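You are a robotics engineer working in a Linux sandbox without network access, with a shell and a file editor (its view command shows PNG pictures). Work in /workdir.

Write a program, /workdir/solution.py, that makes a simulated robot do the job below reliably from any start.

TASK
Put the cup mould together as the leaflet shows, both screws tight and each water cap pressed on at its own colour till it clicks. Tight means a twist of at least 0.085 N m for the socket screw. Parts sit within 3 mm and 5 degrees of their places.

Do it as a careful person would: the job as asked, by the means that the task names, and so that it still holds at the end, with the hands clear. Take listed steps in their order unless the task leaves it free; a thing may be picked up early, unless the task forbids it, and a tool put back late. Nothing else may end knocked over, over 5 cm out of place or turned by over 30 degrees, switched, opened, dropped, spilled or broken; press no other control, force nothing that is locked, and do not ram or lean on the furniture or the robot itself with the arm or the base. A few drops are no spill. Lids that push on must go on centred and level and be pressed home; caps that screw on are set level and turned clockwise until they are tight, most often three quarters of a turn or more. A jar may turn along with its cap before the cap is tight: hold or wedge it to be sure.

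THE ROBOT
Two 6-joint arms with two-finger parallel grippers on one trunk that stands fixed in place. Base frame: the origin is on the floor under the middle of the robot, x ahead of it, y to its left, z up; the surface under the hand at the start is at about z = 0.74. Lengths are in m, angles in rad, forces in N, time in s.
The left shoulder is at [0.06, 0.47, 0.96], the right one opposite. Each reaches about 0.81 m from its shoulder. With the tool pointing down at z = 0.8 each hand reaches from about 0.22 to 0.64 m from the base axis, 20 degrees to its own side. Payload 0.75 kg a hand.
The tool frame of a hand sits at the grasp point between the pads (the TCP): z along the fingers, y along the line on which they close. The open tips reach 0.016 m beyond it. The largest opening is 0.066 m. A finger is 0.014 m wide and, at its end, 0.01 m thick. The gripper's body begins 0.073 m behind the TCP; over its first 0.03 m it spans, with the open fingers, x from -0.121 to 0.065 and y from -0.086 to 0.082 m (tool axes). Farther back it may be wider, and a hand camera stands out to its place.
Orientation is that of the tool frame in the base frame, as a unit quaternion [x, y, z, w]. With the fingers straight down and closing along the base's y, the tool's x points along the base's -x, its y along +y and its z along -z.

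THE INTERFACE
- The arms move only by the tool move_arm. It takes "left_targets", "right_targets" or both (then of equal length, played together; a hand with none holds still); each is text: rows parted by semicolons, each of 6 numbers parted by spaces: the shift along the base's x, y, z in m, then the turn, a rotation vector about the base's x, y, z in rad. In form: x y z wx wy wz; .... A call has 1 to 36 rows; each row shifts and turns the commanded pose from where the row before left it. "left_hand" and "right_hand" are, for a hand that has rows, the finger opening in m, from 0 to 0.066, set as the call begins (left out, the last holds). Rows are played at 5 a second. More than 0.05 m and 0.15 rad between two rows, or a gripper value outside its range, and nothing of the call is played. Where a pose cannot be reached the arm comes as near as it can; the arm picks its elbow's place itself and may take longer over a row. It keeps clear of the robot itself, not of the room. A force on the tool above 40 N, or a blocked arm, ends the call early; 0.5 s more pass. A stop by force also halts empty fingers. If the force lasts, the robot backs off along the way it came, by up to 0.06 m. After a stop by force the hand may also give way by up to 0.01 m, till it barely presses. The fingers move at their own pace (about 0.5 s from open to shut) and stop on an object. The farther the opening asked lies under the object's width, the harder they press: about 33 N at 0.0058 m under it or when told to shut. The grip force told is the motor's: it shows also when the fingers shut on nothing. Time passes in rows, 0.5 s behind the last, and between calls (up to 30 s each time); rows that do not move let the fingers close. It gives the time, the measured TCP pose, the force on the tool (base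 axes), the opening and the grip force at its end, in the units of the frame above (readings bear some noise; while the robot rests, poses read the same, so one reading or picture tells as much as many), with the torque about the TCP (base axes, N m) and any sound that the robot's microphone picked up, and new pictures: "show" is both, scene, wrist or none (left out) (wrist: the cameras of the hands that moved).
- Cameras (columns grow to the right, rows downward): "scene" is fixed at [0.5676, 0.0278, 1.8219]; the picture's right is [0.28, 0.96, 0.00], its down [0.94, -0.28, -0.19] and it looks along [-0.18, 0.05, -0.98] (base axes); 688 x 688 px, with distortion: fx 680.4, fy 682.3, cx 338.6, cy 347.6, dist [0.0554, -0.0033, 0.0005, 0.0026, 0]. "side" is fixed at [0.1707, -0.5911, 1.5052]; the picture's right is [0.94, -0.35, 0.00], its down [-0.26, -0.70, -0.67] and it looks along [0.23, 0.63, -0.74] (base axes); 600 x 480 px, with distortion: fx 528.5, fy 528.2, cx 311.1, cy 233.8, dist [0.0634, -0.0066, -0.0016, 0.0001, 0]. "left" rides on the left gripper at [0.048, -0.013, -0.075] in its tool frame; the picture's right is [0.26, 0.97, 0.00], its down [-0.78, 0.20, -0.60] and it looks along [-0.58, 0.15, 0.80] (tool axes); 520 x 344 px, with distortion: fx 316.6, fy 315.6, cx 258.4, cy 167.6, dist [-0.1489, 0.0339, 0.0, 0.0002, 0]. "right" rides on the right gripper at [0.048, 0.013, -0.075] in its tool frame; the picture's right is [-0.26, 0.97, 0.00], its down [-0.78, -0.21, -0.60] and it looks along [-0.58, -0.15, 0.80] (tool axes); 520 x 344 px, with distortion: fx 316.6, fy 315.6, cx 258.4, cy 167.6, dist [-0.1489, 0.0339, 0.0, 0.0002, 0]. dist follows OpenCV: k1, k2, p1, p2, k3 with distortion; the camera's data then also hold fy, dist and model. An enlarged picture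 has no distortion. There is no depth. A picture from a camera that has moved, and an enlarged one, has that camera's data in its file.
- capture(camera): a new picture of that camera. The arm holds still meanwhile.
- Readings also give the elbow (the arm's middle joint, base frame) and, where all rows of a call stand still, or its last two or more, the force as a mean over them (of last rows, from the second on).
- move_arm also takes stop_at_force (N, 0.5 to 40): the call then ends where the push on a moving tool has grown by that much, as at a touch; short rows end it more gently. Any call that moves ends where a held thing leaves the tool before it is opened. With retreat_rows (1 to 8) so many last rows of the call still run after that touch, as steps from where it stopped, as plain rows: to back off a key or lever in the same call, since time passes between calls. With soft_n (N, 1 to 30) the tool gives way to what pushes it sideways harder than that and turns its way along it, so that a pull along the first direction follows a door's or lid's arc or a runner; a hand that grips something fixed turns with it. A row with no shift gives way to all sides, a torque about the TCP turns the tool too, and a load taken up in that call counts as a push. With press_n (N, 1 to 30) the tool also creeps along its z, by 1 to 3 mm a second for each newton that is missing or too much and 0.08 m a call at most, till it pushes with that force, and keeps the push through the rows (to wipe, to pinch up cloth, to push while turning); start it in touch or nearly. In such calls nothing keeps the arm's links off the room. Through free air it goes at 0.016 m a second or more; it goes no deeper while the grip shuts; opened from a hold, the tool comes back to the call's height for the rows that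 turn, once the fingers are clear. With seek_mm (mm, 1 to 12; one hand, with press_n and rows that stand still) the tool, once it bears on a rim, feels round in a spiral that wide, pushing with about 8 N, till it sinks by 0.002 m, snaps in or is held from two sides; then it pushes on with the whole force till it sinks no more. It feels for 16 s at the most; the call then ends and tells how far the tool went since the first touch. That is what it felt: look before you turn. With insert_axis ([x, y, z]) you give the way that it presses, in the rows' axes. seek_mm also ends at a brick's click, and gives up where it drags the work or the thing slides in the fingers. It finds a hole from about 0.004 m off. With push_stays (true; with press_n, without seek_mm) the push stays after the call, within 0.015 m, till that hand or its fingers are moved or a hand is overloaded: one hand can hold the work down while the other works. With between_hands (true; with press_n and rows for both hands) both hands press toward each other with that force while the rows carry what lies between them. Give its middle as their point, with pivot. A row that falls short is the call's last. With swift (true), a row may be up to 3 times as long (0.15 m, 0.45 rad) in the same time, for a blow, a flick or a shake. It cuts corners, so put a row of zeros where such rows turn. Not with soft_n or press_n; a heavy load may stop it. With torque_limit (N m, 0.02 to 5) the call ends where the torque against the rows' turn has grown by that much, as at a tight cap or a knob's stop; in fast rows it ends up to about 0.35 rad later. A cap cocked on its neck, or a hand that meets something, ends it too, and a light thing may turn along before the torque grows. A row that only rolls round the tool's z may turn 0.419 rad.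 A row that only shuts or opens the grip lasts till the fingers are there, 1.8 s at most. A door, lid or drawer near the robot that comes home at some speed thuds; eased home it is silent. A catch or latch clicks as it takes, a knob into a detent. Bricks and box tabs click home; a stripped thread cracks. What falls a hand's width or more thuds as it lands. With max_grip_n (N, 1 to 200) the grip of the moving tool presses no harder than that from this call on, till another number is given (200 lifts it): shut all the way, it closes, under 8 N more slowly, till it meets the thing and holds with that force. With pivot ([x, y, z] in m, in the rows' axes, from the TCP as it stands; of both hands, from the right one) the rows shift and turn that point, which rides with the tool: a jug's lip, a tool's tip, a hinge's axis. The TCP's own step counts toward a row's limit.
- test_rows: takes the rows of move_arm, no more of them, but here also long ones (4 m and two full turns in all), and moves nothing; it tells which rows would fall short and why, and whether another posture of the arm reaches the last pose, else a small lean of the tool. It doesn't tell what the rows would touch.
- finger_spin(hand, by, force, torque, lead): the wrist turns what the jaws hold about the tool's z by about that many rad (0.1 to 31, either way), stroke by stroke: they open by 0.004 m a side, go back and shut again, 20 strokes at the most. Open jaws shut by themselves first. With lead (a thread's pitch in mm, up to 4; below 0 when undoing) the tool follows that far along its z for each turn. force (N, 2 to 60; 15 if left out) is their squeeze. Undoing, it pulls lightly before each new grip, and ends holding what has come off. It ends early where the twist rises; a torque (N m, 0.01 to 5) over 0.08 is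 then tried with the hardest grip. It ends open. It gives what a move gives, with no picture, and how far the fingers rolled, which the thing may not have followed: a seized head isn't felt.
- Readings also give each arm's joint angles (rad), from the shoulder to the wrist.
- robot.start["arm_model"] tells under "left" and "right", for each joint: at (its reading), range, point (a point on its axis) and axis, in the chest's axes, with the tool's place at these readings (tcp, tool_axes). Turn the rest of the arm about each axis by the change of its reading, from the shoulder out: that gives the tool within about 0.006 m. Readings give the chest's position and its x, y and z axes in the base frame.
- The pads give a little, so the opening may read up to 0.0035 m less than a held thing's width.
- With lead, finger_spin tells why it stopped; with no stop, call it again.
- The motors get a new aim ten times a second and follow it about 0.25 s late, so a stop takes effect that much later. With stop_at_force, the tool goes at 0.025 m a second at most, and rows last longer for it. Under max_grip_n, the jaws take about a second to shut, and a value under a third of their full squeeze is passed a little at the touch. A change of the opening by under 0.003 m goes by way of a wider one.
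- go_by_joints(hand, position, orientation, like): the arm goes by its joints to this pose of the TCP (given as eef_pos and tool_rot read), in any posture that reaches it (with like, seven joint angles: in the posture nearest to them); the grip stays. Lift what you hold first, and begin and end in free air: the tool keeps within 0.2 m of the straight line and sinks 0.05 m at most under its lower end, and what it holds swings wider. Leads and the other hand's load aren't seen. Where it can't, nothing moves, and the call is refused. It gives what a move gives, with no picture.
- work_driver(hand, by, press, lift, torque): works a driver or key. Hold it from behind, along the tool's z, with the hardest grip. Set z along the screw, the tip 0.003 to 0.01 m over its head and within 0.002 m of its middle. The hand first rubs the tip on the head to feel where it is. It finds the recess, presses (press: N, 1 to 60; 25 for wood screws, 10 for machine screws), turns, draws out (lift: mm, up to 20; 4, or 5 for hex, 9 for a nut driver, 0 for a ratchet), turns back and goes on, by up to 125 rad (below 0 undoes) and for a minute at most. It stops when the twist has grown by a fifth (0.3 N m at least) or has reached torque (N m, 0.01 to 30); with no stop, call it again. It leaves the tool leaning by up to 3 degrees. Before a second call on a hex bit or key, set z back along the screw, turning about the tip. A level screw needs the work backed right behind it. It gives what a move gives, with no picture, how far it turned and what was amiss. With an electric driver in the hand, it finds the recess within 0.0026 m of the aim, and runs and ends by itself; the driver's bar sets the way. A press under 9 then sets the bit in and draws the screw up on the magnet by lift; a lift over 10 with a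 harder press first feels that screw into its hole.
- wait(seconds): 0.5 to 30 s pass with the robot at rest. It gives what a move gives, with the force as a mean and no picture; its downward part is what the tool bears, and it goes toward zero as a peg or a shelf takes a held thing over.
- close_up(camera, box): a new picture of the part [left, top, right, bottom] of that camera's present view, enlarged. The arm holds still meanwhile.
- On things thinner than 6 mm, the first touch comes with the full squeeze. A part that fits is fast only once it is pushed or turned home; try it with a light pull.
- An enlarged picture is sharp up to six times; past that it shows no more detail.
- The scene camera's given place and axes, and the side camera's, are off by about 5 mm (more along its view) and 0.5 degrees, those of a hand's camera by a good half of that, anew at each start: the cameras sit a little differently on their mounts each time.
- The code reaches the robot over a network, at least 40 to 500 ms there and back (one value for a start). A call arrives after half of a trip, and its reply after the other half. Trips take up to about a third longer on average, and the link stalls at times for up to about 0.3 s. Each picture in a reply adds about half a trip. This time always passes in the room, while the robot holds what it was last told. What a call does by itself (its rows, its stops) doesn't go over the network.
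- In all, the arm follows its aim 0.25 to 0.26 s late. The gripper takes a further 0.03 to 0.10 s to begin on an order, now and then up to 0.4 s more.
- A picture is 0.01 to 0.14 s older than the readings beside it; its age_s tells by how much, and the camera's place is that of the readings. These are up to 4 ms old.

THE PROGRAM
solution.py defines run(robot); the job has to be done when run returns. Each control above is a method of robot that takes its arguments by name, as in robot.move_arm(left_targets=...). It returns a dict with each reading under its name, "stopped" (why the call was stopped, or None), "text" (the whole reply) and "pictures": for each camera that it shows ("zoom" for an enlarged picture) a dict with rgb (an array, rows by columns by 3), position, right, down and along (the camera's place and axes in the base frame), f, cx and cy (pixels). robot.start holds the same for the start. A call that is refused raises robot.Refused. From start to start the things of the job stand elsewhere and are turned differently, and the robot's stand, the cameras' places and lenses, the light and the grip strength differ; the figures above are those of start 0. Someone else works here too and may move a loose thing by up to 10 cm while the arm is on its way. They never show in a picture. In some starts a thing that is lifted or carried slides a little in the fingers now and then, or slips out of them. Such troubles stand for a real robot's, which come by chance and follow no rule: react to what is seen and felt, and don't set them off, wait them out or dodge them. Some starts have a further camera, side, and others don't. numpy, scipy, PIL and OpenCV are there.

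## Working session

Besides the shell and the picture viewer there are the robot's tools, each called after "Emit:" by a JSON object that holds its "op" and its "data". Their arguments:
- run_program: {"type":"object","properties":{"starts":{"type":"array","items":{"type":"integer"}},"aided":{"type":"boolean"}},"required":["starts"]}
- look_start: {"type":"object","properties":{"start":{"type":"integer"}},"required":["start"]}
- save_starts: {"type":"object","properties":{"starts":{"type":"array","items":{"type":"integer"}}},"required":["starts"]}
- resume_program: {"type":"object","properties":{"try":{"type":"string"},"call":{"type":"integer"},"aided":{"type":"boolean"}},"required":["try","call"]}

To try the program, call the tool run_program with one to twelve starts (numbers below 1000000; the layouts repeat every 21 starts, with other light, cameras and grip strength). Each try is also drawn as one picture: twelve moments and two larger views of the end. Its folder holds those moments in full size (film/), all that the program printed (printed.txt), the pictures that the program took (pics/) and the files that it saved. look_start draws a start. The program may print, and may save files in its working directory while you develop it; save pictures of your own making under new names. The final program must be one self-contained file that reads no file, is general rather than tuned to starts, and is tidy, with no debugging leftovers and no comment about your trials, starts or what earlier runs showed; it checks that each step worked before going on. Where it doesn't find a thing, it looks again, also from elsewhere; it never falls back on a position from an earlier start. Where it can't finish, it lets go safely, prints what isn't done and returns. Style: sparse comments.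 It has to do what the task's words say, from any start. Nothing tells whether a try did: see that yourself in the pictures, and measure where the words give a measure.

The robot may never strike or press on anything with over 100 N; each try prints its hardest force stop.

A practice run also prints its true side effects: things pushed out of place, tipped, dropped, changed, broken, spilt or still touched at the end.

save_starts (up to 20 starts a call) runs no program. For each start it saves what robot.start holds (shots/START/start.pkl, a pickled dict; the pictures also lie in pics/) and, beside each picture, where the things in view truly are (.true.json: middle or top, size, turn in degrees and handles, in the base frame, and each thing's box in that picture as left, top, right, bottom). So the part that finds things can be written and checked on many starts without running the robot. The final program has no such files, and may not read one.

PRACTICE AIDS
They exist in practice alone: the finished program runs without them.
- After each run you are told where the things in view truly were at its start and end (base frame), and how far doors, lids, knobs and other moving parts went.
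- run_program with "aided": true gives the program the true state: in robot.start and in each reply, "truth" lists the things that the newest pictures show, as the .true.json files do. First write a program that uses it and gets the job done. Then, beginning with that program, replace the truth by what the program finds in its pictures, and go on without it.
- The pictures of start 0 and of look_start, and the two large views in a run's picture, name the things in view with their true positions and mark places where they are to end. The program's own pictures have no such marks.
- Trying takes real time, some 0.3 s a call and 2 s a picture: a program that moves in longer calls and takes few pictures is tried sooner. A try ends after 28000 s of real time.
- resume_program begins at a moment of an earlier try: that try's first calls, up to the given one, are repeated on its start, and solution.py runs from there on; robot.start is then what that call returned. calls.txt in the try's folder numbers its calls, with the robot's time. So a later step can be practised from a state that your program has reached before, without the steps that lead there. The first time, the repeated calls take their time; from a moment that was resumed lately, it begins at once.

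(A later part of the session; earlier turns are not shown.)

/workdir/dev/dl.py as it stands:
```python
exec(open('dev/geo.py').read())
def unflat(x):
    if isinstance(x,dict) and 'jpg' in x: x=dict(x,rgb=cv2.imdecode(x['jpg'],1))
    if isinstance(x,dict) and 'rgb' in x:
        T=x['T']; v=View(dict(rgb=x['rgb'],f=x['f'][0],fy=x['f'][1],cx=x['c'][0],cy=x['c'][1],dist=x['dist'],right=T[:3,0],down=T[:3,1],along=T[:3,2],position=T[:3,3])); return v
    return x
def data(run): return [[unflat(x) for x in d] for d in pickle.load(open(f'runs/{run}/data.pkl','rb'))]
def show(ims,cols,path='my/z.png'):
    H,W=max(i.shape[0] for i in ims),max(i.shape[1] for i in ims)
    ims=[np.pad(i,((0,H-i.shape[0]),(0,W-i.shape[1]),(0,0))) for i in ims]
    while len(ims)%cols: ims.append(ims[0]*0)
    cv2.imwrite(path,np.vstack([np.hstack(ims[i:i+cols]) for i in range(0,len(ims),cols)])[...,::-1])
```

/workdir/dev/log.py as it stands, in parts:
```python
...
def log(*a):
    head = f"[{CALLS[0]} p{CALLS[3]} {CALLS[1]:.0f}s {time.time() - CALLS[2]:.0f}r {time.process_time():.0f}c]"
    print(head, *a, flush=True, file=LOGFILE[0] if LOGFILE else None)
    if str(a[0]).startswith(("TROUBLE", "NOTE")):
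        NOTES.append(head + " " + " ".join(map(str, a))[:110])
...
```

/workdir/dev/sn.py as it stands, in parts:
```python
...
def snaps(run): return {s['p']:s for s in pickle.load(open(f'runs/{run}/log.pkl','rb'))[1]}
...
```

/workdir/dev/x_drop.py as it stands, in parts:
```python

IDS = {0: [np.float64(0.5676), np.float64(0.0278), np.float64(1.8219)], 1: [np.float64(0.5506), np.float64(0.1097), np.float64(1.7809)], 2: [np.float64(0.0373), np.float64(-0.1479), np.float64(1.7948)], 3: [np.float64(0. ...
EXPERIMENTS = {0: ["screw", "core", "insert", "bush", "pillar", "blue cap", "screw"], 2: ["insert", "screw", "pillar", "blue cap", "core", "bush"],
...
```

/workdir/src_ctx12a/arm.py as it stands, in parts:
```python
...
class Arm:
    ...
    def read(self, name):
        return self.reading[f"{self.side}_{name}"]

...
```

```bash
cd /workdir; dev/L 024_start37 | sed -n "578,596p" | sed 's/np.float64//g' | cut -c1-220; dev/L 024_start37 | grep "found\|fixture\|rack" | head -24 | cut -c1-160; ls runs/024_start37 | head; ls runs/024_start37/pics 2>/dev/null | wc -l; cat dev/y1.py dev/sn.py dev/log.py
```

```text
[516 p141 1024s 1010r 135c] NOTE pecks screw runner 4
[517 p141 1028s 1014r 135c] down [-0.4 1.6 -0.36 0.27 0.14 -0. ] [-0.7, 0.2, 2.3]
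[522 p142 1040s 1037r 136c] locate 554 0.87 [-0.2 -0.5 0.5 4.1 -1.5 3. ] 3.4
[522 p142 1040s 1037r 136c] top 0.93 [-0.08 0.34]
[522 p142 1040s 1037r 136c] placed screw False 0.72 [-0.2 -0.5 -0.8 4.9 0.9 0. ]
[523 p142 1044s 1042r 138c] screw left 36.0 [((12.6), (-0.41), 0.019, 0.055, 0.036, 0.0), ((5.6), (-0.93), 0.019, 0.055, 0.025, 0.0)] [0.6173 0.0102 0.74 ] [0.48 0.34 0.74] False
[525 p143 1051s 1045r 138c] locate 160 0.92 [ 0.5 0. 0.1 -0.4 -0.3 1.4] 3.7
[525 p143 1051s 1045r 138c] seen screw 0.55 [-1.2 0. -0. ]
[527 p144 1054s 1047r 138c] locate 210 0.91 [ 0.7 -0.5 -0.1 0.8 2.3 0.2] 3.6
[527 p144 1054s 1048r 139c] seen screw 0.54 [-0.1 0.6 -0. ]
[527 p144 1054s 1048r 139c] room 0.8 3.7 [ 2.6 -2.3 2.9]
[541 p144 1076s 1058r 139c] at grasp [-0.1 0.7 -0.6 10.1 9.9 -2.5]
[542 p144 1077s 1059r 139c] gripped 0.0 21.0 [ 0.1 0.6 -0.8 6.4 9.3 -3.1]
[542 p144 1077s 1059r 139c] TROUBLE the fingers missed the screw
[546 p145 1086s 1064r 139c] locate 567 0.89 [ 0.2 -0.2 -0.3 4.9 -1. 1.5] 3.6
[546 p145 1086s 1064r 140c] looking for ['screw']
[546 p145 1086s 1065r 141c] spots 8
[546 p145 1086s 1065r 141c] missing ['screw']
[557 p154 1097s 1077r 141c] still there collar 0.86 1.0 [0. 0.]
[13 p10 16s 58r 10c] rack 0.79 [ -0.1 137. ] -91.0
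[13 p10 16s 91r 17c] found stripper 0.86 [0.4304 0.333 0.74 ] [0. 0. 1.]
[13 p10 16s 91r 17c] found runner 0.83 [0.6206 0.408 0.74 ] [0. 0. 1.]
[13 p10 16s 91r 17c] found cavity 0.76 [0.4856 0.1879 0.74 ] [-0. 0. 1.]
[13 p10 16s 141r 29c] found ring 0.87 [ 0.468 -0.1522 0.74 ] [0. 0. 1.]
[13 p10 16s 141r 29c] found ring 0.86 [ 0.5254 -0.3343 0.74 ] [ 0. -0. 1.]
[13 p10 16s 141r 29c] found collar 0.86 [ 0.3243 -0.1637 0.74 ] [0. 0. 1.]
[13 p10 16s 142r 29c] found insert 0.83 [ 0.3125 -0.2328 0.74 ] [-0. -0. 1.]
[13 p10 16s 142r 29c] found insert 0.81 [0.284 0.0113 0.74 ] [-0. 0. 1.]
[13 p10 16s 142r 29c] found red cap 0.74 [0.2729 0.1633 0.74 ] [-0. -0. 1.]
[13 p10 16s 142r 29c] found blue cap 0.73 [0.3643 0.1633 0.74 ] [-0. -0. 1.]
[13 p10 16s 142r 29c] found core 0.73 [ 0.5022 -0.2395 0.74 ] [-0. 0. 1.]
[13 p10 16s 142r 29c] found core 0.71 [ 0.3476 -0.0341 0.74 ] [-0. 0. 1.]
[13 p10 16s 142r 29c] found pillar 0.69 [0.5976 0.1185 0.744 ] [ 0. -0. 1.]
[13 p10 16s 142r 29c] found pillar 0.63 [0.597 0.0733 0.744 ] [-0. 0. 1.]
[13 p10 16s 142r 29c] found bush 0.56 [0.4101 0.0559 0.752 ] [0. 0. 1.]
[13 p10 16s 147r 30c] found screw 0.75 [0.6173 0.0102 0.74 ] [0. 0. 1.]
[13 p10 16s 147r 31c] found screw 0.71 [0.5531 0.0263 0.74 ] [-0. 0. 1.]
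[803 p296 1906s 1905r 498c] found screw 0.44 [ 0.4284 -0.1227 0.7429] [-0.96 0.27 0.11]
[841 p318 2022s 2046r 560c] found screw 0.48 [ 0.4507 -0.0512 0.824 ] [-0. 0. 1.]
[864 p331 2129s 2162r 608c] found screw 0.43 [ 0.5046 -0.0693 0.7549] [-0. 0.99 0.11]
calls.txt
data.pkl
film
film.png
log.pkl
log.txt
pics
printed.txt
solution.py
684
import sys
exec(open('dev/sn.py').read())
def overlay(run,p,S,scale=2):
    v,s=snapview(run,p,S); w=snapworld(s); im=cv2.resize(v.rgb,None,fx=scale,fy=scale,interpolation=cv2.INTER_CUBIC)
    a=snaparm(s); a.locate(v,w.bodies(w.one('leaflet')),doubt=0.001)
    return v,s,w,a,im
if __name__=='__main__':
    run=sys.argv[1]; S=snaps(run); ims=[]
    for p in map(int,sys.argv[2:]):
        ims.append(cv2.resize(pic(run,p)[0],None,fx=1.5,fy=1.5,interpolation=cv2.INTER_CUBIC))
    show(ims,2)
exec(open('dev/dl.py').read())
def picfiles(run): return sorted((f for f in glob.glob(f'runs/{run}/pics/*.png') if '/000_' not in f),key=lambda f:int(f.split('/')[-1].split('_')[0]))
def pic(run,p):
    f=picfiles(run)[p-1]; j=json.load(open(f[:-3]+'json')) if os.path.exists(f[:-3]+'json') else None
    return cv2.imread(f)[...,::-1].copy(),j
import os
def snaps(run): return {s['p']:s for s in pickle.load(open(f'runs/{run}/log.pkl','rb'))[1]}
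def snapview(run,p,S=None):
    s=(S or snaps(run))[p]; rgb,j=pic(run,p)
    v=View(dict(j,rgb=rgb)); v.T=s['tool']@s['mount']; v.q=s['q']; return v,s
def snapworld(s):
    w=World(None); w.things=[]
    for k,T,pl in s['things']:
        t=Thing(k,T.copy()); t.placed=pl; w.things.append(t)
    w.corrections=s['corrections']; return w
def sceneview(run,p,corr,white=None):
    rgb,j=pic(run,p); v=View(dict(j,rgb=rgb)); v.T=corr@v.T; v.white=table_colour(v) if white is None else white; return v
def snaparm(s):
    a=Arm.__new__(Arm); a.side=s['side']; a.errors=s['errors'].copy(); a.cov=s['cov'].copy(); a.mount=s['mount']; a.load=None
    a.reading={a.side+'_joint angles':np.insert(s['q']*JOINT_SIGN[a.side],2,0),a.side+'_gripper_width':s['width']}; return a
def handview(run,p,S,w):
    v,s=snapview(run,p,S); a=snaparm(s); a.locate(v,w.bodies(w.one('leaflet')),doubt=0.001); v.white=table_colour(v,[a.own_fingers(),*w.bodies()]); return v,a


import pickle, time, traceback
np.set_printoptions(precision=4, suppress=True, linewidth=200)
LOG, SNAPS, NOTES, WORLD, DATA = [], [], [], [], []
def dump():
    pickle.dump((LOG, SNAPS), open('log.pkl', 'wb'))
    pickle.dump(DATA, open('data.pkl', 'wb'))
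def keep(*d):
    if len(DATA) < 170:
        DATA.append([dict(jpg=cv2.imencode('.jpg', x.rgb, [cv2.IMWRITE_JPEG_QUALITY, 93])[1], T=x.T, f=x.f, c=x.c, dist=x.dist) if isinstance(x, View) else x for x in d])
CALLS = [0, 0.0, time.time(), 0]
LOGFILE = []
def log(*a):
    head = f"[{CALLS[0]} p{CALLS[3]} {CALLS[1]:.0f}s {time.time() - CALLS[2]:.0f}r {time.process_time():.0f}c]"
    print(head, *a, flush=True, file=LOGFILE[0] if LOGFILE else None)
    if str(a[0]).startswith(("TROUBLE", "NOTE")):
        NOTES.append(head + " " + " ".join(map(str, a))[:110])
def snapshot(arm):
    w = WORLD[0]
    SNAPS.append(dict(p=CALLS[3], side=arm.side, q=arm.q, errors=arm.errors.copy(), cov=arm.cov.copy(), mount=arm.mount, width=arm.width,
                      load=w.things.index(arm.load) if arm.load in w.things else None, grip=arm.grip, tool=arm.tool(),
                      things=[(t.kind, t.T.copy(), t.placed) for t in w.things], corrections=dict(w.corrections)))
TRUTH = {}
def tell_truth(kind):
    for x in TRUTH.get("last", []):
        if {"collar": "locating", "ring": "stripper ring", "red cap": "red water", "blue cap": "blue water"}.get(kind, kind) in x["name"]:
            log("      TRUE", {k: v for k, v in x.items() if k not in ("box", "handles")})
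class Late(Exception): pass
class Counted:
    def __init__(s, robot):
        s.robot, s.start, s.Refused = robot, robot.start, robot.Refused
        s.seen = {}
    def __getattr__(s, name):
        def f(**k):
            CALLS[0] += 1
            if time.time() - CALLS[2] > 5400: raise Late()
            r = getattr(s.robot, name)(**k)
            if r.get("truth"): TRUTH["last"] = r["truth"]
            CALLS[1] = r.get("t", CALLS[1])
            CALLS[3] += bool(r.get("pictures"))
            if name not in ("capture", "close_up"):
                odd = [l for l in r["text"].split("\n") if not l.startswith(("t:", "left_", "right_", "chest", "stops so far")) and "joints allow" not in l]
                if odd: log("      TEXT", " | ".join(odd)[:300])
            for x in r.get("truth") or []:
                if "screw" in x["name"] and x["foot_top_z"][0] > 0.8:
                    key = tuple(np.round(x["centre"][:2], 2)); val = (x["foot_top_z"], x.get("yaw"))
                    if s.seen.get(key) != val and x["foot_top_z"][0] < 0.815: s.seen[key] = val; log("      TRUTH", x["centre"], x["foot_top_z"], x.get("yaw"))
            return r
        return f
```

```bash
cd /workdir && export OMP_NUM_THREADS=1 OPENBLAS_NUM_THREADS=1; timeout 100 python3 dev/y1.py 024_start37 143 144 145 2>&1 | tail -3; cat src/world.py
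```

```text
PLATES = ("stripper", "cavity", "runner")
COUNT = {"stripper": 1, "cavity": 1, "runner": 1, "pillar": 2, "collar": 1, "ring": 2, "insert": 2, "core": 2,
         "red cap": 1, "blue cap": 1, "bush": 1, "screw": 2}
SYMMETRIC = ("ring", "collar", "pillar")
HALF_TURN = pose(rz(np.pi))
RACK_BEHIND, HOLDER_BESIDE = pose(p=(0, 0.137, 0)), pose(p=(0.24, 0.135, 0))
LIKELY = 0.42
IN_HOLDER = pose(p=KEY_FOOT * MM * UP)


class Thing:
    def __init__(self, kind, T):
        self.kind, self.T, self.solids = kind, T, SHAPES[kind]
        self.loose, self.round = kind in COUNT, isinstance(self.solids[0], Turned)
        self.placed, self.turned, self.twist, self.heading = False, 0.0, 0.0, None

    @property
    def body(self):
        return self.solids, self.T

    @property
    def fallen(self):
        return self.T[2, 2] < 0.9

    @property
    def level(self):
        """The height of the face on which a round part rests."""
        r, z = self.solids[0].profile.T
        return self.T[2, 3] + (z * self.T[2, 2] - r * np.hypot(*self.T[:2, 2])).min()

    @property
    def middle(self):
        return apply(self.T, (self.solids[0].lo + self.solids[0].hi) / 2)


def gap(P, bodies, far=0.05):
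    """How far each of the points lies from the nearest body, up to far."""
    out = np.full(P.shape[:-1], far)
    for solids, T in bodies:
        local = apply(inv(T), P)
        for s in solids:
            near = ((local > s.lo - far) & (local < s.hi + far)).all(-1)
            if near.any():
                out[near] = np.minimum(out[near], s.gap(local[near]))
    return out


def tilts(most, step):
    """Turns that lean an upright axis, by up to so many degrees, in all directions."""
    return [rz(yaw) @ ry(tilt) for tilt in np.radians(np.arange(step, most, step))
            for yaw in np.linspace(0, 2 * np.pi, round(360 / step * np.sin(tilt)), endpoint=False)]


def aslant(kind):
    """All leaning postures of a round part, each with its lowest point a little over the origin."""
    things = [Thing(kind, pose(R)) for R in tilts(85 if kind in SYMMETRIC else 170, 13)]
    return [pose(p=[*-t.middle[:2], 0.014 - t.level]) @ t.T for t in things]


def leans(solids, T, bodies):
    """Whether a body in this pose touches another thing, without reaching far into any."""
    P = apply(T, solids[0].skin)
    gaps = gap(P, bodies)
    return -0.012 < gaps.min() < 0.002 and np.mean(gaps < -0.002) < 0.2 and P[:, 2].min() > TABLE - 0.002


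def heights(P, bodies):
    """How high the bodies rise over these points of the table."""
    levels = np.arange(0.002, 0.1, 0.002)
    return (levels * (gap(P[..., None, :] + np.outer(levels - 0.001, UP), bodies, 0.002) < 0)).max(-1)


def bedded(solid, T, bodies):
    """The pose in which a plate comes to rest, from flat on the table at T, on what lies there."""
    x, y, _ = solid.hi - 0.003
    P = apply(T, grid((X, 1.01 * x, x / 20), (Y, 1.01 * y, y / 6)))
    rises = np.c_[np.ones(len(P)), (P - T[:3, 3])[:, :2]]
    lift, a, b = linprog((1, 0, 0), -rises, -heights(P, bodies), bounds=(None, None)).x
    return motion(np.array([0, 0, lift, np.arctan(b), -np.arctan(a), 0]), T[:3, 3]) @ T


def pose_of(view, bodies):
    """The share of the bodies' edges that shows, and the first body's pose, when they are fitted as one."""
    T = bodies[0][1]
    D, share, _ = align(view, bodies, [], T[:3, 3], [0.01] * 5 + [0.03], (10, 8, 6, 4, 3, 2, 2))
    return share, D @ T


def colour_fits(kind, warm, red):
    if kind == "red cap":
        return red > 0.2 and red > 0.72 * warm
    if kind == "blue cap":
        return warm < -0.12
    if kind == "stripper":
        return warm < -0.04
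    if kind in ("core", "collar"):
        return warm > 0.1 and red < 0.72 * warm
    return -0.08 < warm < (0.45 if kind == "ring" else 0.2)


class World:
    """What stands where. Its frame is the base frame, but for the scene camera's error along the table."""

    def __init__(self, robot):
        self.robot = robot
        self.things = []
        self.corrections = {}
        self.upset, self.not_there, self.lost, self.on_mould = set(), [], [], True
        self.red_side = self.old_edges = None

    def bodies(self, *but):
        return [t.body for t in self.things if t not in but]

    def one(self, kind):
        return next(t for t in self.things if t.kind == kind)

    def top(self):
        """The plate that lies uppermost in the mould, or the base."""
        return max((t for t in self.things if t.kind == "base" or t.placed and t.kind in PLATES), key=lambda t: t.T[2, 3])

    def missing(self):
        return [k for k, n in COUNT.items() if sum(t.kind == k for t in self.things) < n]

    def picture(self, camera, box=None, white=None):
        if box is None:
            view = View(self.robot.capture(camera=camera)["pictures"][camera])
        else:
            view = View(self.robot.close_up(camera=camera, box=[int(b) for b in box])["pictures"]["zoom"])
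        view.T = self.corrections.get(camera, np.eye(4)) @ view.T
        view.white = table_colour(view) if white is None else white
        return view

    def enlarge(self, camera, whole, uv, size):
        size = min(int(size), whole.w)
        extent = np.array([size, size * whole.h // whole.w])
        corner = np.clip(uv - extent / 2, 0, (whole.w, whole.h) - extent).astype(int)
        return self.picture(camera, [*corner, *(corner + extent)], whole.white)

    def mould_view(self, camera, whole, base):
        points = np.vstack([apply(base @ pose(p=(0, y, z)), SHAPES["base"][1].skin) for y, z in ((0, 0.06), (0.09, 0))])
        uv = whole.project(points)
        size = (np.ptp(uv, axis=0) * (1, whole.w / whole.h)).max()
        return self.enlarge(camera, whole, (uv.min(0) + uv.max(0)) / 2, size + 16)

    def tiles(self, camera, whole):
        """Enlarged pictures that cover the table."""
        uv = plan_view(whole, 0.02, 0.02)[0][2:-2, 3:-3].reshape(-1, 2)
        uv = uv[whole.within(uv)]
        size = int(whole.w * 0.00062 / pixel_size(whole, self.one("base").middle))
        extent = np.array([size, size * whole.h // whole.w])
        counts = np.maximum(np.ceil((np.ptp(uv, axis=0) - 30) / (extent - 30)), 1).astype(int)
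        us, vs = (np.linspace(a, b, n) for a, b, n in zip(uv.min(0) + extent / 2, uv.max(0) - extent / 2, counts))
        return [self.enlarge(camera, whole, np.array([u, v]), size) for u in us for v in vs
                if (np.abs(uv - (u, v)) < extent / 2 - 15).all(1).sum() > 6]

    def find_fixtures(self, camera):
        whole = self.picture(camera)
        for guess in flat_search(whole, SHAPES["base"][0], 3):
            view = self.mould_view(camera, whole, guess)
            share, seen = max((pose_of(view, [(SHAPES["base"], guess @ turn)]) for turn in (np.eye(4), HALF_TURN)),
                              key=first)
            if share > 0.55:
                break
        else:
            raise Trouble("the mould's base is not in sight")
        both = pose_of(view, [(SHAPES["base"], seen), (SHAPES["rack"], seen @ RACK_BEHIND)])
        if both[0] > 0.85 * share:
            seen = both[1]
        eye = view.T[:3, 3]
        place = eye + (seen[:3, 3] - eye) * (TABLE - eye[2]) / (seen[2, 3] - eye[2])
        base = pose(rz(np.arctan2(seen[1, 0], seen[0, 0])), place)
        self.corrections[camera] = base @ inv(seen)
        for v in (whole, view):
            v.T = self.corrections[camera] @ v.T
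        warm = tint(view, view.project(apply(base, [[(s * (NIPPLE[0] + 10) * MM, NIPPLE[1] * MM, 0.012) for s in (1, -1)]])))[0]
        self.red_side = 1 if warm[0, 0] > warm[0, 1] else -1
        self.things = [Thing("base", base), Thing("leaflet", find_leaflet(whole, base))]
        tiles = self.tiles(camera, whole)
        self.old_edges = [cv2.dilate(view.edges(), np.ones((3, 3))) > 0.4 for view in tiles]
        self.find_fixture(tiles, "rack", [base @ RACK_BEHIND, *flat_search(whole, SHAPES["rack"][0], 2)])
        self.find_key(whole, tiles)
        return whole, tiles

    def find_fixture(self, views, kind, guesses):
        score, T = max((self.try_fit(views, kind, T @ turn) for T in guesses for turn in (np.eye(4), HALF_TURN)), key=first)
        self.things.append(Thing(kind, T))
        log(kind, round(score, 2), ((inv(self.one("base").T) @ T)[:2, 3] * 1e3).round(1), np.degrees(np.arctan2(T[1, 0], T[0, 0])).round())  #D

    def find_key(self, whole, tiles):
        base, handle = self.one("base").T, find_handle(whole)
        self.things = [t for t in self.things if t.kind not in ("key", "holder")]
        under = pose(base[:3, :3], handle[:3, 3])
        self.find_fixture(tiles, "key", [base @ HOLDER_BESIDE @ IN_HOLDER, handle @ IN_HOLDER])
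        self.find_fixture(tiles, "holder", [base @ HOLDER_BESIDE, under, under @ pose(rz(np.pi / 2))])

    def try_fit(self, views, kind, T, others=()):
        """A score for such a thing near T, and the pose in which it fits best."""
        thing, others = Thing(kind, T), [*self.bodies(), *others]
        view = clearest(views, thing.middle)
        thing.T = slide(view, thing.solids, T, others)
        return self.score(view, thing, others), thing.T

    def score(self, view, thing, others):
        score, sight, colour = match(view, thing.solids, thing.T, others)
        score *= min(1.0, 0.5 + sight)
        if not thing.loose or score < 0.15:
            return score
        if not colour_fits(thing.kind, *colour):
            return 0.0
        errors = sum(np.linalg.norm(t.middle - thing.middle) < 0.008 and t.T[:3, 2] @ thing.T[:3, 2] > 0.8 for t in self.not_there)
        if not self.expected(thing.kind, thing.T):
            score *= 0.7 if thing.round and thing.level > TABLE + 0.008 else min(1.0, 0.25 + 0.85 * novelty(view, thing, others))
        return score - 0.12 * errors

    def expected(self, kind, T):
        """Whether T is a place in the rack, or the one in which such a part was last known."""
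        places = [t.T[:3, 3] for t in self.lost if t.kind == kind] + list(self.rack_holes()) * (kind == "pillar")
        return T[2, 2] > 0.9 and any(np.linalg.norm(p - T[:3, 3]) < 0.003 for p in places)

    def taken(self, kind, T):
        return any(t.kind == kind and np.linalg.norm(t.middle - Thing(kind, T).middle) < 0.008 for t in self.things)

    def has_room(self, kind, T):
        P = np.vstack([Thing(kind, T).middle, apply(T, SHAPES[kind][0].skin)])
        return not self.taken(kind, T) and (self.expected(kind, T) or gap(P, self.bodies()).min() > -0.0025)

    def rack_holes(self):
        rack = self.one("rack")
        return apply(rack.T, [(x, y, 0.004) for x, y, d in rack.solids[0].holes if d > 0.012])

    def accept(self, views, guesses, others=()):
        """Takes in the best of the guesses, (kind, pose) pairs, for the things that are missing."""
        fits = [(*self.try_fit(views, kind, T, others), kind) for kind, T in guesses]
        for score, T, kind in sorted(fits, key=lambda f: -f[0]):
            if score > LIKELY and kind in self.missing() and self.has_room(kind, T):
                thing = Thing(kind, T)
                if self.score(clearest(views, thing.middle), thing, [*self.bodies(), *others]) > LIKELY:
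                    self.things.append(thing)
                    log("   found", kind, round(score, 2), T[:3, 3], T[:3, 2].round(2))  #D

    def strange_spots(self, views, others):
        """Places on the table near which a picture shows edges that no known thing explains."""
        spots = np.array([(x, y, TABLE) for x in np.arange(*AREA[:, 0], 0.04) for y in np.arange(*AREA[:, 1], 0.04)])
        strange, around = {}, grid((X, 0.04, 0.01), (Y, 0.04, 0.01))
        for view in views:
            edges = (view.edges() > 0.56) & (distances(view, [*self.bodies(), *others]) > 6)
            strange[view] = cv2.distanceTransform((~edges).astype(np.uint8), cv2.DIST_L2, 3)
        for spot in spots:
            view = clearest(views, spot + 0.01 * UP)
            uv, reach = view.project(spot + 0.01 * UP), 0.036 / pixel_size(view, spot)
            if reach > 20 and view.within(uv, -reach / 2) and view.sample(uv[None, None], strange[view])[0, 0] < reach:
                if on_table(view, view.project(spot + around)[None]).mean() > 0.2:
                    yield spot

    def postures(self, kind):
        """How such a part may stand or, once it has been upset, lie on a level face."""
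        rests = SHAPES[kind][0].rests() if kind in self.upset else []
        lying = [pose(rz(a)) @ T for T in rests if T[2, 2] > -0.9 for a in np.arange(24) * np.pi / 12]
        return [np.eye(4), *lying, *(T for T in rests if T[2, 2] < -0.9 and kind not in SYMMETRIC)]

    def guesses(self, views, kind, spots, others):
        postures, out = self.postures(kind), []
        found = [cell_search(clearest(views, p + 0.015 * UP), SHAPES[kind], pose(p=p) @ T, 0.02) for p in spots for T in postures]
        for score, T in sorted(found, key=lambda f: -f[0]):
            if score > 0.35 and len(out) < 12 + len(postures) and self.has_room(kind, T):
                if all(np.linalg.norm((T - U)[:3, 3]) > 0.004 + 0.006 * (T[2, 2] < 0.9) or T[:3, 2] @ U[:3, 2] < 0.8 for U in out):
                    out.append(T)
        scores = [self.score(clearest(views, T[:3, 3]), Thing(kind, T), [*self.bodies(), *others]) + 0.1 * (1 - k / len(out))
                  for k, T in enumerate(out)]
        return [(kind, out[k]) for k in np.argsort(scores)[::-1][:6 if len(postures) == 1 else 10]]

    def decks(self):
        """Places on the mould where a part may have been left."""
        top, spots = self.top(), apply(self.one("base").T, grid((X, 0.12, 0.04), (Y, 0.04, 0.04)) + 0.012 * UP)
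        return [*spots, *apply(top.T, grid((X, 0.08, 0.04), (Y, 0.01, 0.01)) + top.solids[0].hi[2] * UP)]

    def find_parts(self, whole, views, others=()):
        """Looks for the parts that are missing, on the table, in the rack and, if need be, on the mould."""
        likely = [(t.kind, t.T) for t in self.lost] + [("pillar", pose(p=p)) for p in self.rack_holes()]
        for group in (PLATES, [k for k in COUNT if k not in (*PLATES, "screw")], ["screw"]):
            known = 0
            while known < len(self.things) and (kinds := [k for k in self.missing() if k in group]):
                known = len(self.things)
                if group is PLATES:
                    guesses = [(k, T) for k in kinds for T in flat_search(whole, SHAPES[k][0], 4)]
                    guesses += [(k, bedded(SHAPES[k][0], T, self.bodies())) for k, T in guesses if k in self.upset]
                else:
                    spots = [*self.strange_spots(views, others), *(self.decks() if self.on_mould else ())]
                    guesses = [g for k in kinds for g in self.guesses(views, k, spots, others)]
                    log("   spots", len(spots))  #D
                self.accept(views, guesses + [g for g in likely if g[0] in kinds], others)

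    def best_posture(self, thing, looks):
        """The score and the pose with which a part fits best in all these pictures, each with the fingers in it."""
        kind, solids, others = thing.kind, thing.solids, self.bodies(thing)
        for view, hand in looks:
            view.discount(view.project(scene_outline(view, [*others, hand], [], 2)[:, :3]), 10)

        def fit(T, half, step, slack, rise):
            shifts = grid((X, half, step), (Y, half, step), (UP, half * rise, step))
            scores = sum(shift_scores(view, outline(view, solids, T, (), 10, -1e4), T, shifts, slack) for view, _ in looks)
            return scores.max(), pose(p=shifts[scores.argmax()]) @ T

        def refine(T, leaning):
            middle = Thing(kind, T).middle
            axes = T[:3, :2].T if leaning else [UP]
            spins = (motion(np.r_[0, 0, 0, spin], middle) for spin in grid(*[(axis, 0.121, 0.06) for axis in axes]))
            T = max((fit(spin @ T, 0.0031, 0.001, 4, leaning) for spin in spins), key=first)[1]
            for view, hand in looks * leaning:
                T = align(view, [(solids, T)], [*others, hand], middle, [0.001] * 3 + [0.03] * 3, (4, 3, 2))[0] @ T
            fits = [(view, Thing(kind, slide(view, solids, T, [*others, hand], 4)), [*others, hand]) for view, hand in looks]
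            scores = sorted(self.score(*f) for f in fits)
            return np.mean(scores + scores[1:] * 2) * (not leaning or leans(solids, T, others)), T

        spot, found = pose(p=[*thing.middle[:2], thing.level]), [(0, thing.T)]
        holes = [p for p in self.rack_holes() if kind == "pillar" and np.hypot(*(p - thing.middle)[:2]) < 0.06]
        wedged = [pose(R, p + 0.022 * UP - 0.006 * R[:, 2]) for p in holes for R in tilts(45, 6)]
        for leaning, half, poses in ((0, 0.03, spot @ self.postures(kind)), (1, 0.0031, wedged), (1, 0.03, spot @ aslant(kind))):
            if max(found, key=first)[0] < 0.42:
                rough = [fit(T, half, 0.003, 10, leaning * min(0.018 / half, 1)) for T in poses]
                found += [refine(T, leaning) for _, T in sorted(rough, key=first)[-12:]]
        log("   postures", [(round(float(s), 2), *T[:3, 2].round(1).tolist()) for s, T in sorted(found, key=first)[::-1][:5]])  #D
        return max(found, key=first)

    def revise(self, whole, views, others=()):
        """Forgets the loose parts that do not show where they should, and looks for those that are missing."""
        for thing in [t for t in self.things if t.loose and not t.placed]:
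            view, rest = clearest(views, thing.middle), [*self.bodies(thing), *others]
            if view.within(view.project(thing.middle), 10) and pixel_size(view, thing.middle) < 0.0013:
                T = slide(view, thing.solids, thing.T, rest)
                score, sight, _ = match(view, thing.solids, T, rest)
                log("   still there", thing.kind, round(score, 2), round(sight, 2), ((T - thing.T)[:2, 3] * 1e3).round(1))  #D
                if sight > 0.75 and score < 0.25:
                    self.things.remove(thing)
                elif sight > 0.75 and score > 0.6 and np.linalg.norm((T - thing.T)[:3, 3]) > 0.003:
                    thing.T = T
        if self.missing():
            log("   looking for", self.missing())  #D
            self.find_parts(whole, views, others)
            log("   missing", self.missing())  #D

    def changes(self, views):
        """The places where the scene camera shows most edges that it did not show at first, off the known parts."""
        amount, spots = 0, []
        for view, old in zip(views, self.old_edges):
            new = (view.edges() > 0.52) & ~old & (distances(view, [t.body for t in self.things if t.loose]) > 5)
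            uv, x, y = plan_view(view, 0.015, 0.004)
            amount = np.maximum(amount, view.sample(uv, cv2.GaussianBlur(np.float32(new), (0, 0), 14)) * view.within(uv))
        while amount.max() > 0.03 and len(spots) < 3:
            j, i = np.unravel_index(amount.argmax(), amount.shape)
            spots.append(np.array([x[i], y[j], TABLE]))
            log("   change", spots[-1], amount.max().round(3))  #D
            cv2.circle(amount, (int(i), int(j)), 15, 0, -1)
        return spots

    def look_again(self, camera):
        """Revises what stands where; gives the places that have changed."""
        whole = self.picture(camera)
        tiles = self.tiles(camera, whole)
        self.revise(whole, tiles)
        return self.changes(tiles)

    def look_with_hand(self, view, own_fingers):
        view.white = table_colour(view, [own_fingers, *self.bodies()])
        self.revise(view, [view], [own_fingers])
```

View /workdir/my/z.png

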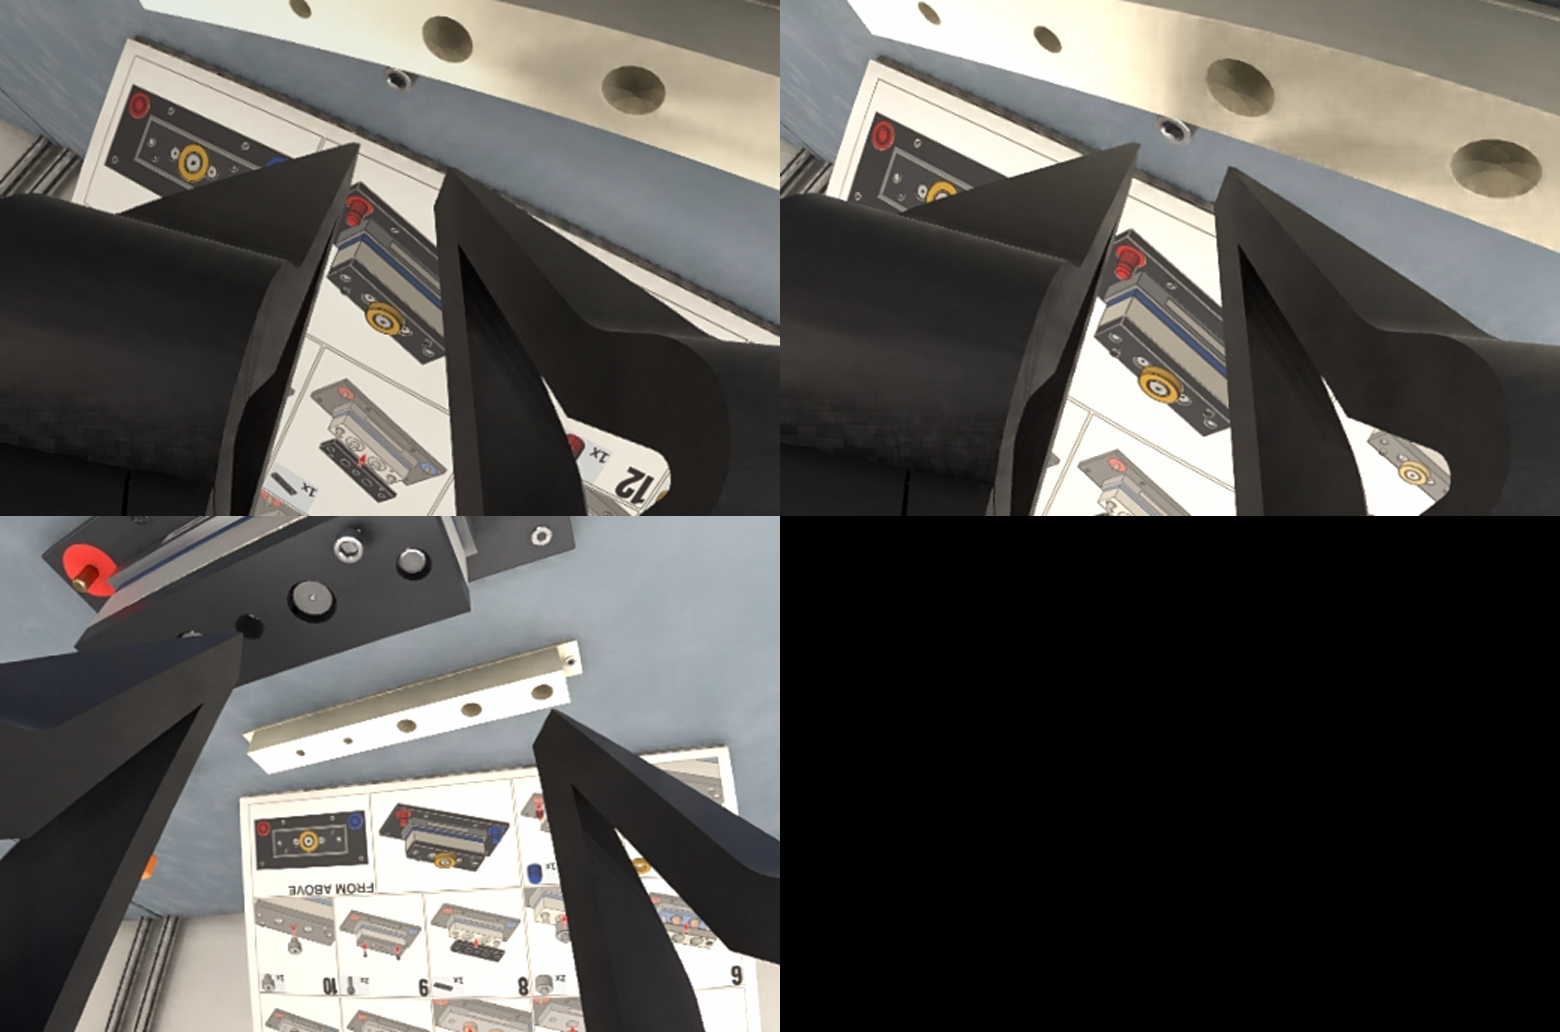

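```bash
cd /workdir && export OMP_NUM_THREADS=1 OPENBLAS_NUM_THREADS=1; cat dev/y2.py; timeout 200 python3 dev/y2.py 024_start37 144,19,15 2>&1 | cut -c1-220 | head -30; sed -n 527,543p runs/024_start37/calls.txt | cut -c1-120
```

```text
import sys
exec(open('dev/sn.py').read())
def log(*a): pass
np.set_printoptions(precision=1,suppress=True,linewidth=240)
run=sys.argv[1]; S=snaps(run); LOG_=pickle.load(open(f'runs/{run}/log.pkl','rb'))[0]
for arg in sys.argv[2:]:
    p,op,n=arg.split(','); p=int(p); op=float(op)*1e-3
    v,s=snapview(run,p,S); w=snapworld(s); a=snaparm(s); a.locate(v,w.bodies(w.one('leaflet')),doubt=0.001)
    i=[k for k,l in enumerate(LOG_) if l[0]==a.side and np.allclose(l[2],s['q'])][0]
    print('p',p)
    for l in LOG_[i:i+int(n)]:
        side,free,start,last,way,command,q,band,m=l
        T=a.tool(q); H=hand_points(a.side,op,3); P=apply(T,H); out=[]
        for t in w.things:
            g=gap(P,[t.body],0.05); k=g.argmin(); out.append((g[k],t.kind,H[k]))
        out.append(((P[:,2]-TABLE).min(),'table',H[P[:,2].argmin()]))
        out.sort(key=first)
        print(m,'miss',(q-last)*1e3,'tip',(apply(T,PINCH)-(0,0,TABLE))*1e3,' | '.join(f'{k} {g*1e3:.1f} {(h*1e3).round()}' for g,k,h in out[:3]))
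p 144
2 miss [ 1.  -1.3 -1.3  1.6 -0.6 -1.4] tip [617.8  15.7  40.2] rack 7.0 [10. 14. 12.] | screw 8.6 [ 9. 10. 15.] | runner 23.2 [ 66. -25. -99.]
1 miss [-2.   5.  -8.  -1.6  4.5  0.8] tip [615.9  13.9  38.9] rack 5.5 [ 9. 10. 14.] | screw 6.8 [ 9. 10. 15.] | runner 22.0 [ 66. -25. -99.]
1 miss [ 0.   2.   1.   3.7 -7.  -6.8] tip [617.6  15.5  37.5] rack 5.6 [10. 15.  9.] | screw 8.0 [ 9. 10. 15.] | runner 23.0 [ 66. -25. -99.]
1 miss [ 0.   0.   0.  -1.8  4.  -1.6] tip [616.4  15.   37.2] rack 4.9 [10. 10. 13.] | screw 7.3 [ 9. 10. 15.] | runner 22.2 [ 66. -25. -99.]
1 miss [-2.9  0.   0.  -8.   0.  10.9] tip [615.3  12.9  38.2] rack 4.7 [ 9. 10. 14.] | screw 6.0 [ 9. 10. 15.] | runner 21.9 [ 66. -25. -99.]
1 miss [ 0.   0.   0.   5.8  3.  -6.7] tip [616.7  16.   36.9] rack 5.0 [10. 15.  9.] | screw 8.3 [ 9. 10. 15.] | runner 22.6 [ 66. -25. -99.]
3 miss [  1.6   5.3 -12.4   7.7  13.4 -10.9] tip [622.3  11.2  29.9] rack 4.0 [ 10. -10.  13.] | screw 4.3 [  9. -10.  15.] | table 20.9 [ 9. 12. 15.]
1 miss [-1.   5.  -4.7  0.7  0.4 -0.3] tip [620.2  10.2  23.5] rack -0.3 [ 10. -14.  12.] | screw 3.0 [  6. -10.  12.] | table 14.5 [ 9. 12. 15.]
1 miss [ 0.  -2.  -6.8 -4.4  6.3  3.8] tip [620.8   9.4  28.8] rack 2.9 [ 10. -10.  13.] | screw 3.5 [ 9. 10. 15.] | table 19.9 [ 9. 12. 15.]
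1 miss [ 0.   2.   3.5 -9.  -6.1 12.9] tip [619.8  10.2  23.3] rack -0.6 [ 10. -14.  12.] | screw 3.0 [  6. -10.  12.] | table 14.3 [ 9. 12. 15.]
1 miss [  0.    0.    2.1  10.7  -1.6 -13.3] tip [620.9  11.9  24.3] rack 0.4 [ 10. -14.  12.] | screw 1.9 [ 10. -10.  12.] | table 15.3 [ 9. 12. 15.]
1 miss [  0.    0.   -2.   -7.9 -10.7  12.8] tip [622.2   8.7  27.4] rack 2.6 [ 10. -13.  13.] | screw 4.1 [ 9. 10. 15.] | table 18.4 [ 9. 12. 15.]
1 miss [ 0.   0.   0.  -1.1 -7.8 -5.5] tip [621.6  10.   26.3] rack 2.0 [ 10. -10.  11.] | screw 3.5 [ 10. -10.  13.] | table 17.3 [ 9. 12. 15.]
1 miss [ 0.   0.   0.   6.   4.2 -5.3] tip [620.2  11.5  24.6] rack 0.3 [ 10. -10.  11.] | screw 2.6 [  6. -10.  14.] | table 15.7 [ 9. 12. 15.]
16 miss [-2.8  3.8 -5.   6.4  7.1 -4.6] tip [595.8  38.1 171.7] base 50.0 [ -21.  -84. -104.] | leaflet 50.0 [ -21.  -84. -104.] | rack 50.0 [ -21.  -84. -104.]
527 1053.8 s capture
528 1056.2 s move_arm
529 1057.5 s move_arm
530 1059.1 s move_arm
531 1060.5 s move_arm
532 1062.3 s move_arm
533 1063.9 s move_arm
534 1065.9 s move_arm
535 1067.5 s move_arm
536 1069.0 s move_arm
537 1070.7 s move_arm
538 1072.2 s move_arm
539 1073.6 s move_arm
540 1075.0 s move_arm
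541 1076.2 s move_arm
542 1077.2 s move_arm
543 1078.2 s move_arm
```

```bash
cd /workdir && export OMP_NUM_THREADS=1 OPENBLAS_NUM_THREADS=1; cat > dev/z1.py <<'E'
import sys
exec(open('dev/sn.py').read())
np.set_printoptions(precision=1,suppress=True,linewidth=240,formatter={'float':lambda v:f'{v:6.1f}'})
run=sys.argv[1]; S=snaps(run); L=pickle.load(open(f'runs/{run}/log.pkl','rb'))[0]
p,n=map(int,sys.argv[2:4]); s=S[p]
i=[k for k,l in enumerate(L) if l[0]==s['side'] and np.allclose(l[2],s['q'])][0]
print([round(float(x),3) for x in L[i][2]], L[i][7]*1e3)
for side,free,start,last,way,command,q,band,m in L[i:i+n]:
    print(m,'want',(last-start)*1e3,'got',(q-start)*1e3,'cmd-q',(command-q)*1e3)
print(band*1e3)
E
timeout 100 python3 dev/z1.py 024_start37 144 14; cat src/kin.py
```

```text
[-0.637, 1.049, 0.908, -0.258, 0.482, -0.222] [   1.7   15.9    6.5    2.3    2.7    3.7]
2 want [  -3.0   41.3  -79.7   19.4   35.6  -22.6] got [  -2.0   40.0  -81.0   21.0   35.0  -24.0] cmd-q [  -2.7   17.2   -5.1    0.8    3.2   -2.2]
1 want [   0.0    0.0    0.0   -5.4    5.5    6.2] got [  -2.0    5.0   -8.0   -7.0   10.0    7.0] cmd-q [   0.0   11.7    2.4   -0.7   -1.9    2.8]
1 want [   0.0    0.0    0.0   15.3    0.0  -16.2] got [   0.0    2.0    1.0   19.0   -7.0  -23.0] cmd-q [   0.0    9.7    1.4   -1.4    6.7    3.2]
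1 want [   0.0    0.0    0.0   -7.2    0.0   10.6] got [   0.0    0.0    0.0   -9.0    4.0    9.0] cmd-q [   0.0    9.7    1.4   -0.3    2.7    5.0]
1 want [   4.9    0.0    0.0  -27.0    0.0   34.1] got [   2.0    0.0    0.0  -35.0    0.0   45.0] cmd-q [   4.5    9.7    1.3    5.9    2.7   -7.5]
1 want [   0.0    0.0    0.0   26.2    0.0  -31.3] got [   0.0    0.0    0.0   32.0    3.0  -38.0] cmd-q [   2.6    9.7    1.4   -3.9   -0.3    3.5]
3 want [  -3.6   50.7  -77.6   13.3   18.6  -17.1] got [  -2.0   56.0  -90.0   21.0   32.0  -28.0] cmd-q [  -3.4   10.7    6.0   -6.0  -10.8    8.1]
1 want [   0.0    0.0   18.7  -20.7  -20.4   26.3] got [  -1.0    5.0   14.0  -20.0  -20.0   26.0] cmd-q [  -1.3    8.4   10.8   -2.4   -3.0    2.9]
1 want [   0.0    0.0   -9.2   10.4   14.7  -10.8] got [   0.0   -2.0  -16.0    6.0   21.0   -7.0] cmd-q [  -1.3   10.4    0.3    6.0   -3.7   -6.4]
1 want [   0.0    0.0   12.5    2.0  -12.9   -1.9] got [   0.0    2.0   16.0   -7.0  -19.0   11.0] cmd-q [  -1.3    8.4    2.7   10.8    3.7  -15.7]
1 want [   0.0    0.0   -9.1   11.3   12.6  -14.7] got [   0.0    0.0   -7.0   22.0   11.0  -28.0] cmd-q [  -1.3    8.4   -7.9   -8.8    3.9   10.2]
1 want [   0.0    0.0    0.0  -13.1   -3.3   15.2] got [   0.0    0.0   -2.0  -21.0  -14.0   28.0] cmd-q [  -1.3    8.4   -5.5    6.1    8.4   -9.9]
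1 want [   0.0    0.0    0.0   10.1   14.8  -14.5] got [   0.0    0.0    0.0    9.0    7.0  -20.0] cmd-q [  -1.3    8.4   -5.4    2.6    9.9    3.2]
1 want [   0.0    0.0    0.0    1.0    7.8    5.3] got [   0.0    0.0    0.0    7.0   12.0    0.0] cmd-q [  -1.3    8.4   -5.4   -4.5   -2.0    7.5]
[   1.9   15.8    6.0    1.5    2.2    2.1]

UP = np.array([0.0, 0.0, 1.0])
SHOULDER = {"left": np.array([0.06, 0.47, 0.96]), "right": np.array([0.06, -0.47, 0.96])}
JOINT_SIGN = {"left": np.array([-1, 1, 1, -1, 1, -1]), "right": np.ones(6)}
ELBOW = np.array([0.05955, 0.0, 0.3])
FOREARM, HAND = 0.3, 0.1997


def first(pair):
    return pair[0]


def rot(v):
    return Rotation.from_rotvec(np.asarray(v, float)).as_matrix()


def rotvec(R):
    return Rotation.from_matrix(R).as_rotvec()


def rz(a):
    c, s = np.cos(a), np.sin(a)
    return np.array([[c, -s, 0], [s, c, 0], [0, 0, 1.0]])


def ry(a):
    c, s = np.cos(a), np.sin(a)
    return np.array([[c, 0, s], [0, 1.0, 0], [-s, 0, c]])


def pose(R=np.eye(3), p=(0, 0, 0)):
    T = np.eye(4)
    T[:3, :3], T[:3, 3] = R, p
    return T


def inv(T):
    return pose(T[:3, :3].T, -T[:3, :3].T @ T[:3, 3])


def apply(T, X):
    return np.asarray(X) @ T[:3, :3].T + T[:3, 3]


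def apply_each(poses, X):
    return X @ np.swapaxes(poses[..., :3, :3], -1, -2) + poses[..., None, :3, 3]


def wrap(a):
    return (a + np.pi) % (2 * np.pi) - np.pi


def chain(side, q):
    """Tool pose, and a point on and the direction of each joint axis."""
    p, R = SHOULDER[side], np.eye(3)
    points, axes = [], []
    links = (None, ELBOW, FOREARM * UP, None, None, HAND * UP)
    for j, link in enumerate(links):
        pitch = j in (1, 2, 4)
        points.append(p)
        axes.append(R[:, 1 if pitch else 2])
        R = R @ (ry if pitch else rz)(q[j])
        if link is not None:
            p = p + R @ link
    return pose(R, p), np.array(points), np.array(axes)


def fk(side, q):
    return chain(side, q)[0]


def jacobian(side, q):
    T, points, axes = chain(side, q)
    return np.vstack([np.cross(axes, T[:3, 3] - points).T, axes.T])


def wrist(side, T):
    return T[..., :3, 3] - HAND * T[..., :3, 2] - SHOULDER[side]


def ik(side, T):
    """The joint angles for a pose, or for each in an array of poses."""
    x, y, z = np.moveaxis(wrist(side, T), -1, 0)
    upper, bend = np.linalg.norm(ELBOW), np.arctan2(ELBOW[0], ELBOW[2])
    e = np.arccos(np.clip((x * x + y * y + z * z - upper ** 2 - FOREARM ** 2) / (2 * upper * FOREARM), -1, 1))
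    q0 = np.arctan2(y, x)
    q1 = np.arctan2(np.hypot(x, y), z) - np.arctan2(FOREARM * np.sin(e), upper + FOREARM * np.cos(e)) - bend
    q2 = e + bend
    c0, s0, c, s = np.cos(q0), np.sin(q0), np.cos(q1 + q2), np.sin(q1 + q2)
    forearm = np.array([(c0 * c, s0 * c, -s), (-s0, c0, 0 * c), (c0 * s, s0 * s, c)])
    M = np.einsum("ij...,...jk->ik...", forearm, T[..., :3, :3])
    return np.stack([q0, q1, q2, np.arctan2(M[1, 2], M[0, 2]), np.arccos(np.clip(M[2, 2], -1, 1)),
                     np.arctan2(M[2, 1], -M[2, 0])], -1)


def tool_rot(heading, lean=0.0):
    """Fingers down, the hand camera looking toward heading, the fingers leaning out that way."""
    return rz(heading) @ ry(np.pi - lean)
```

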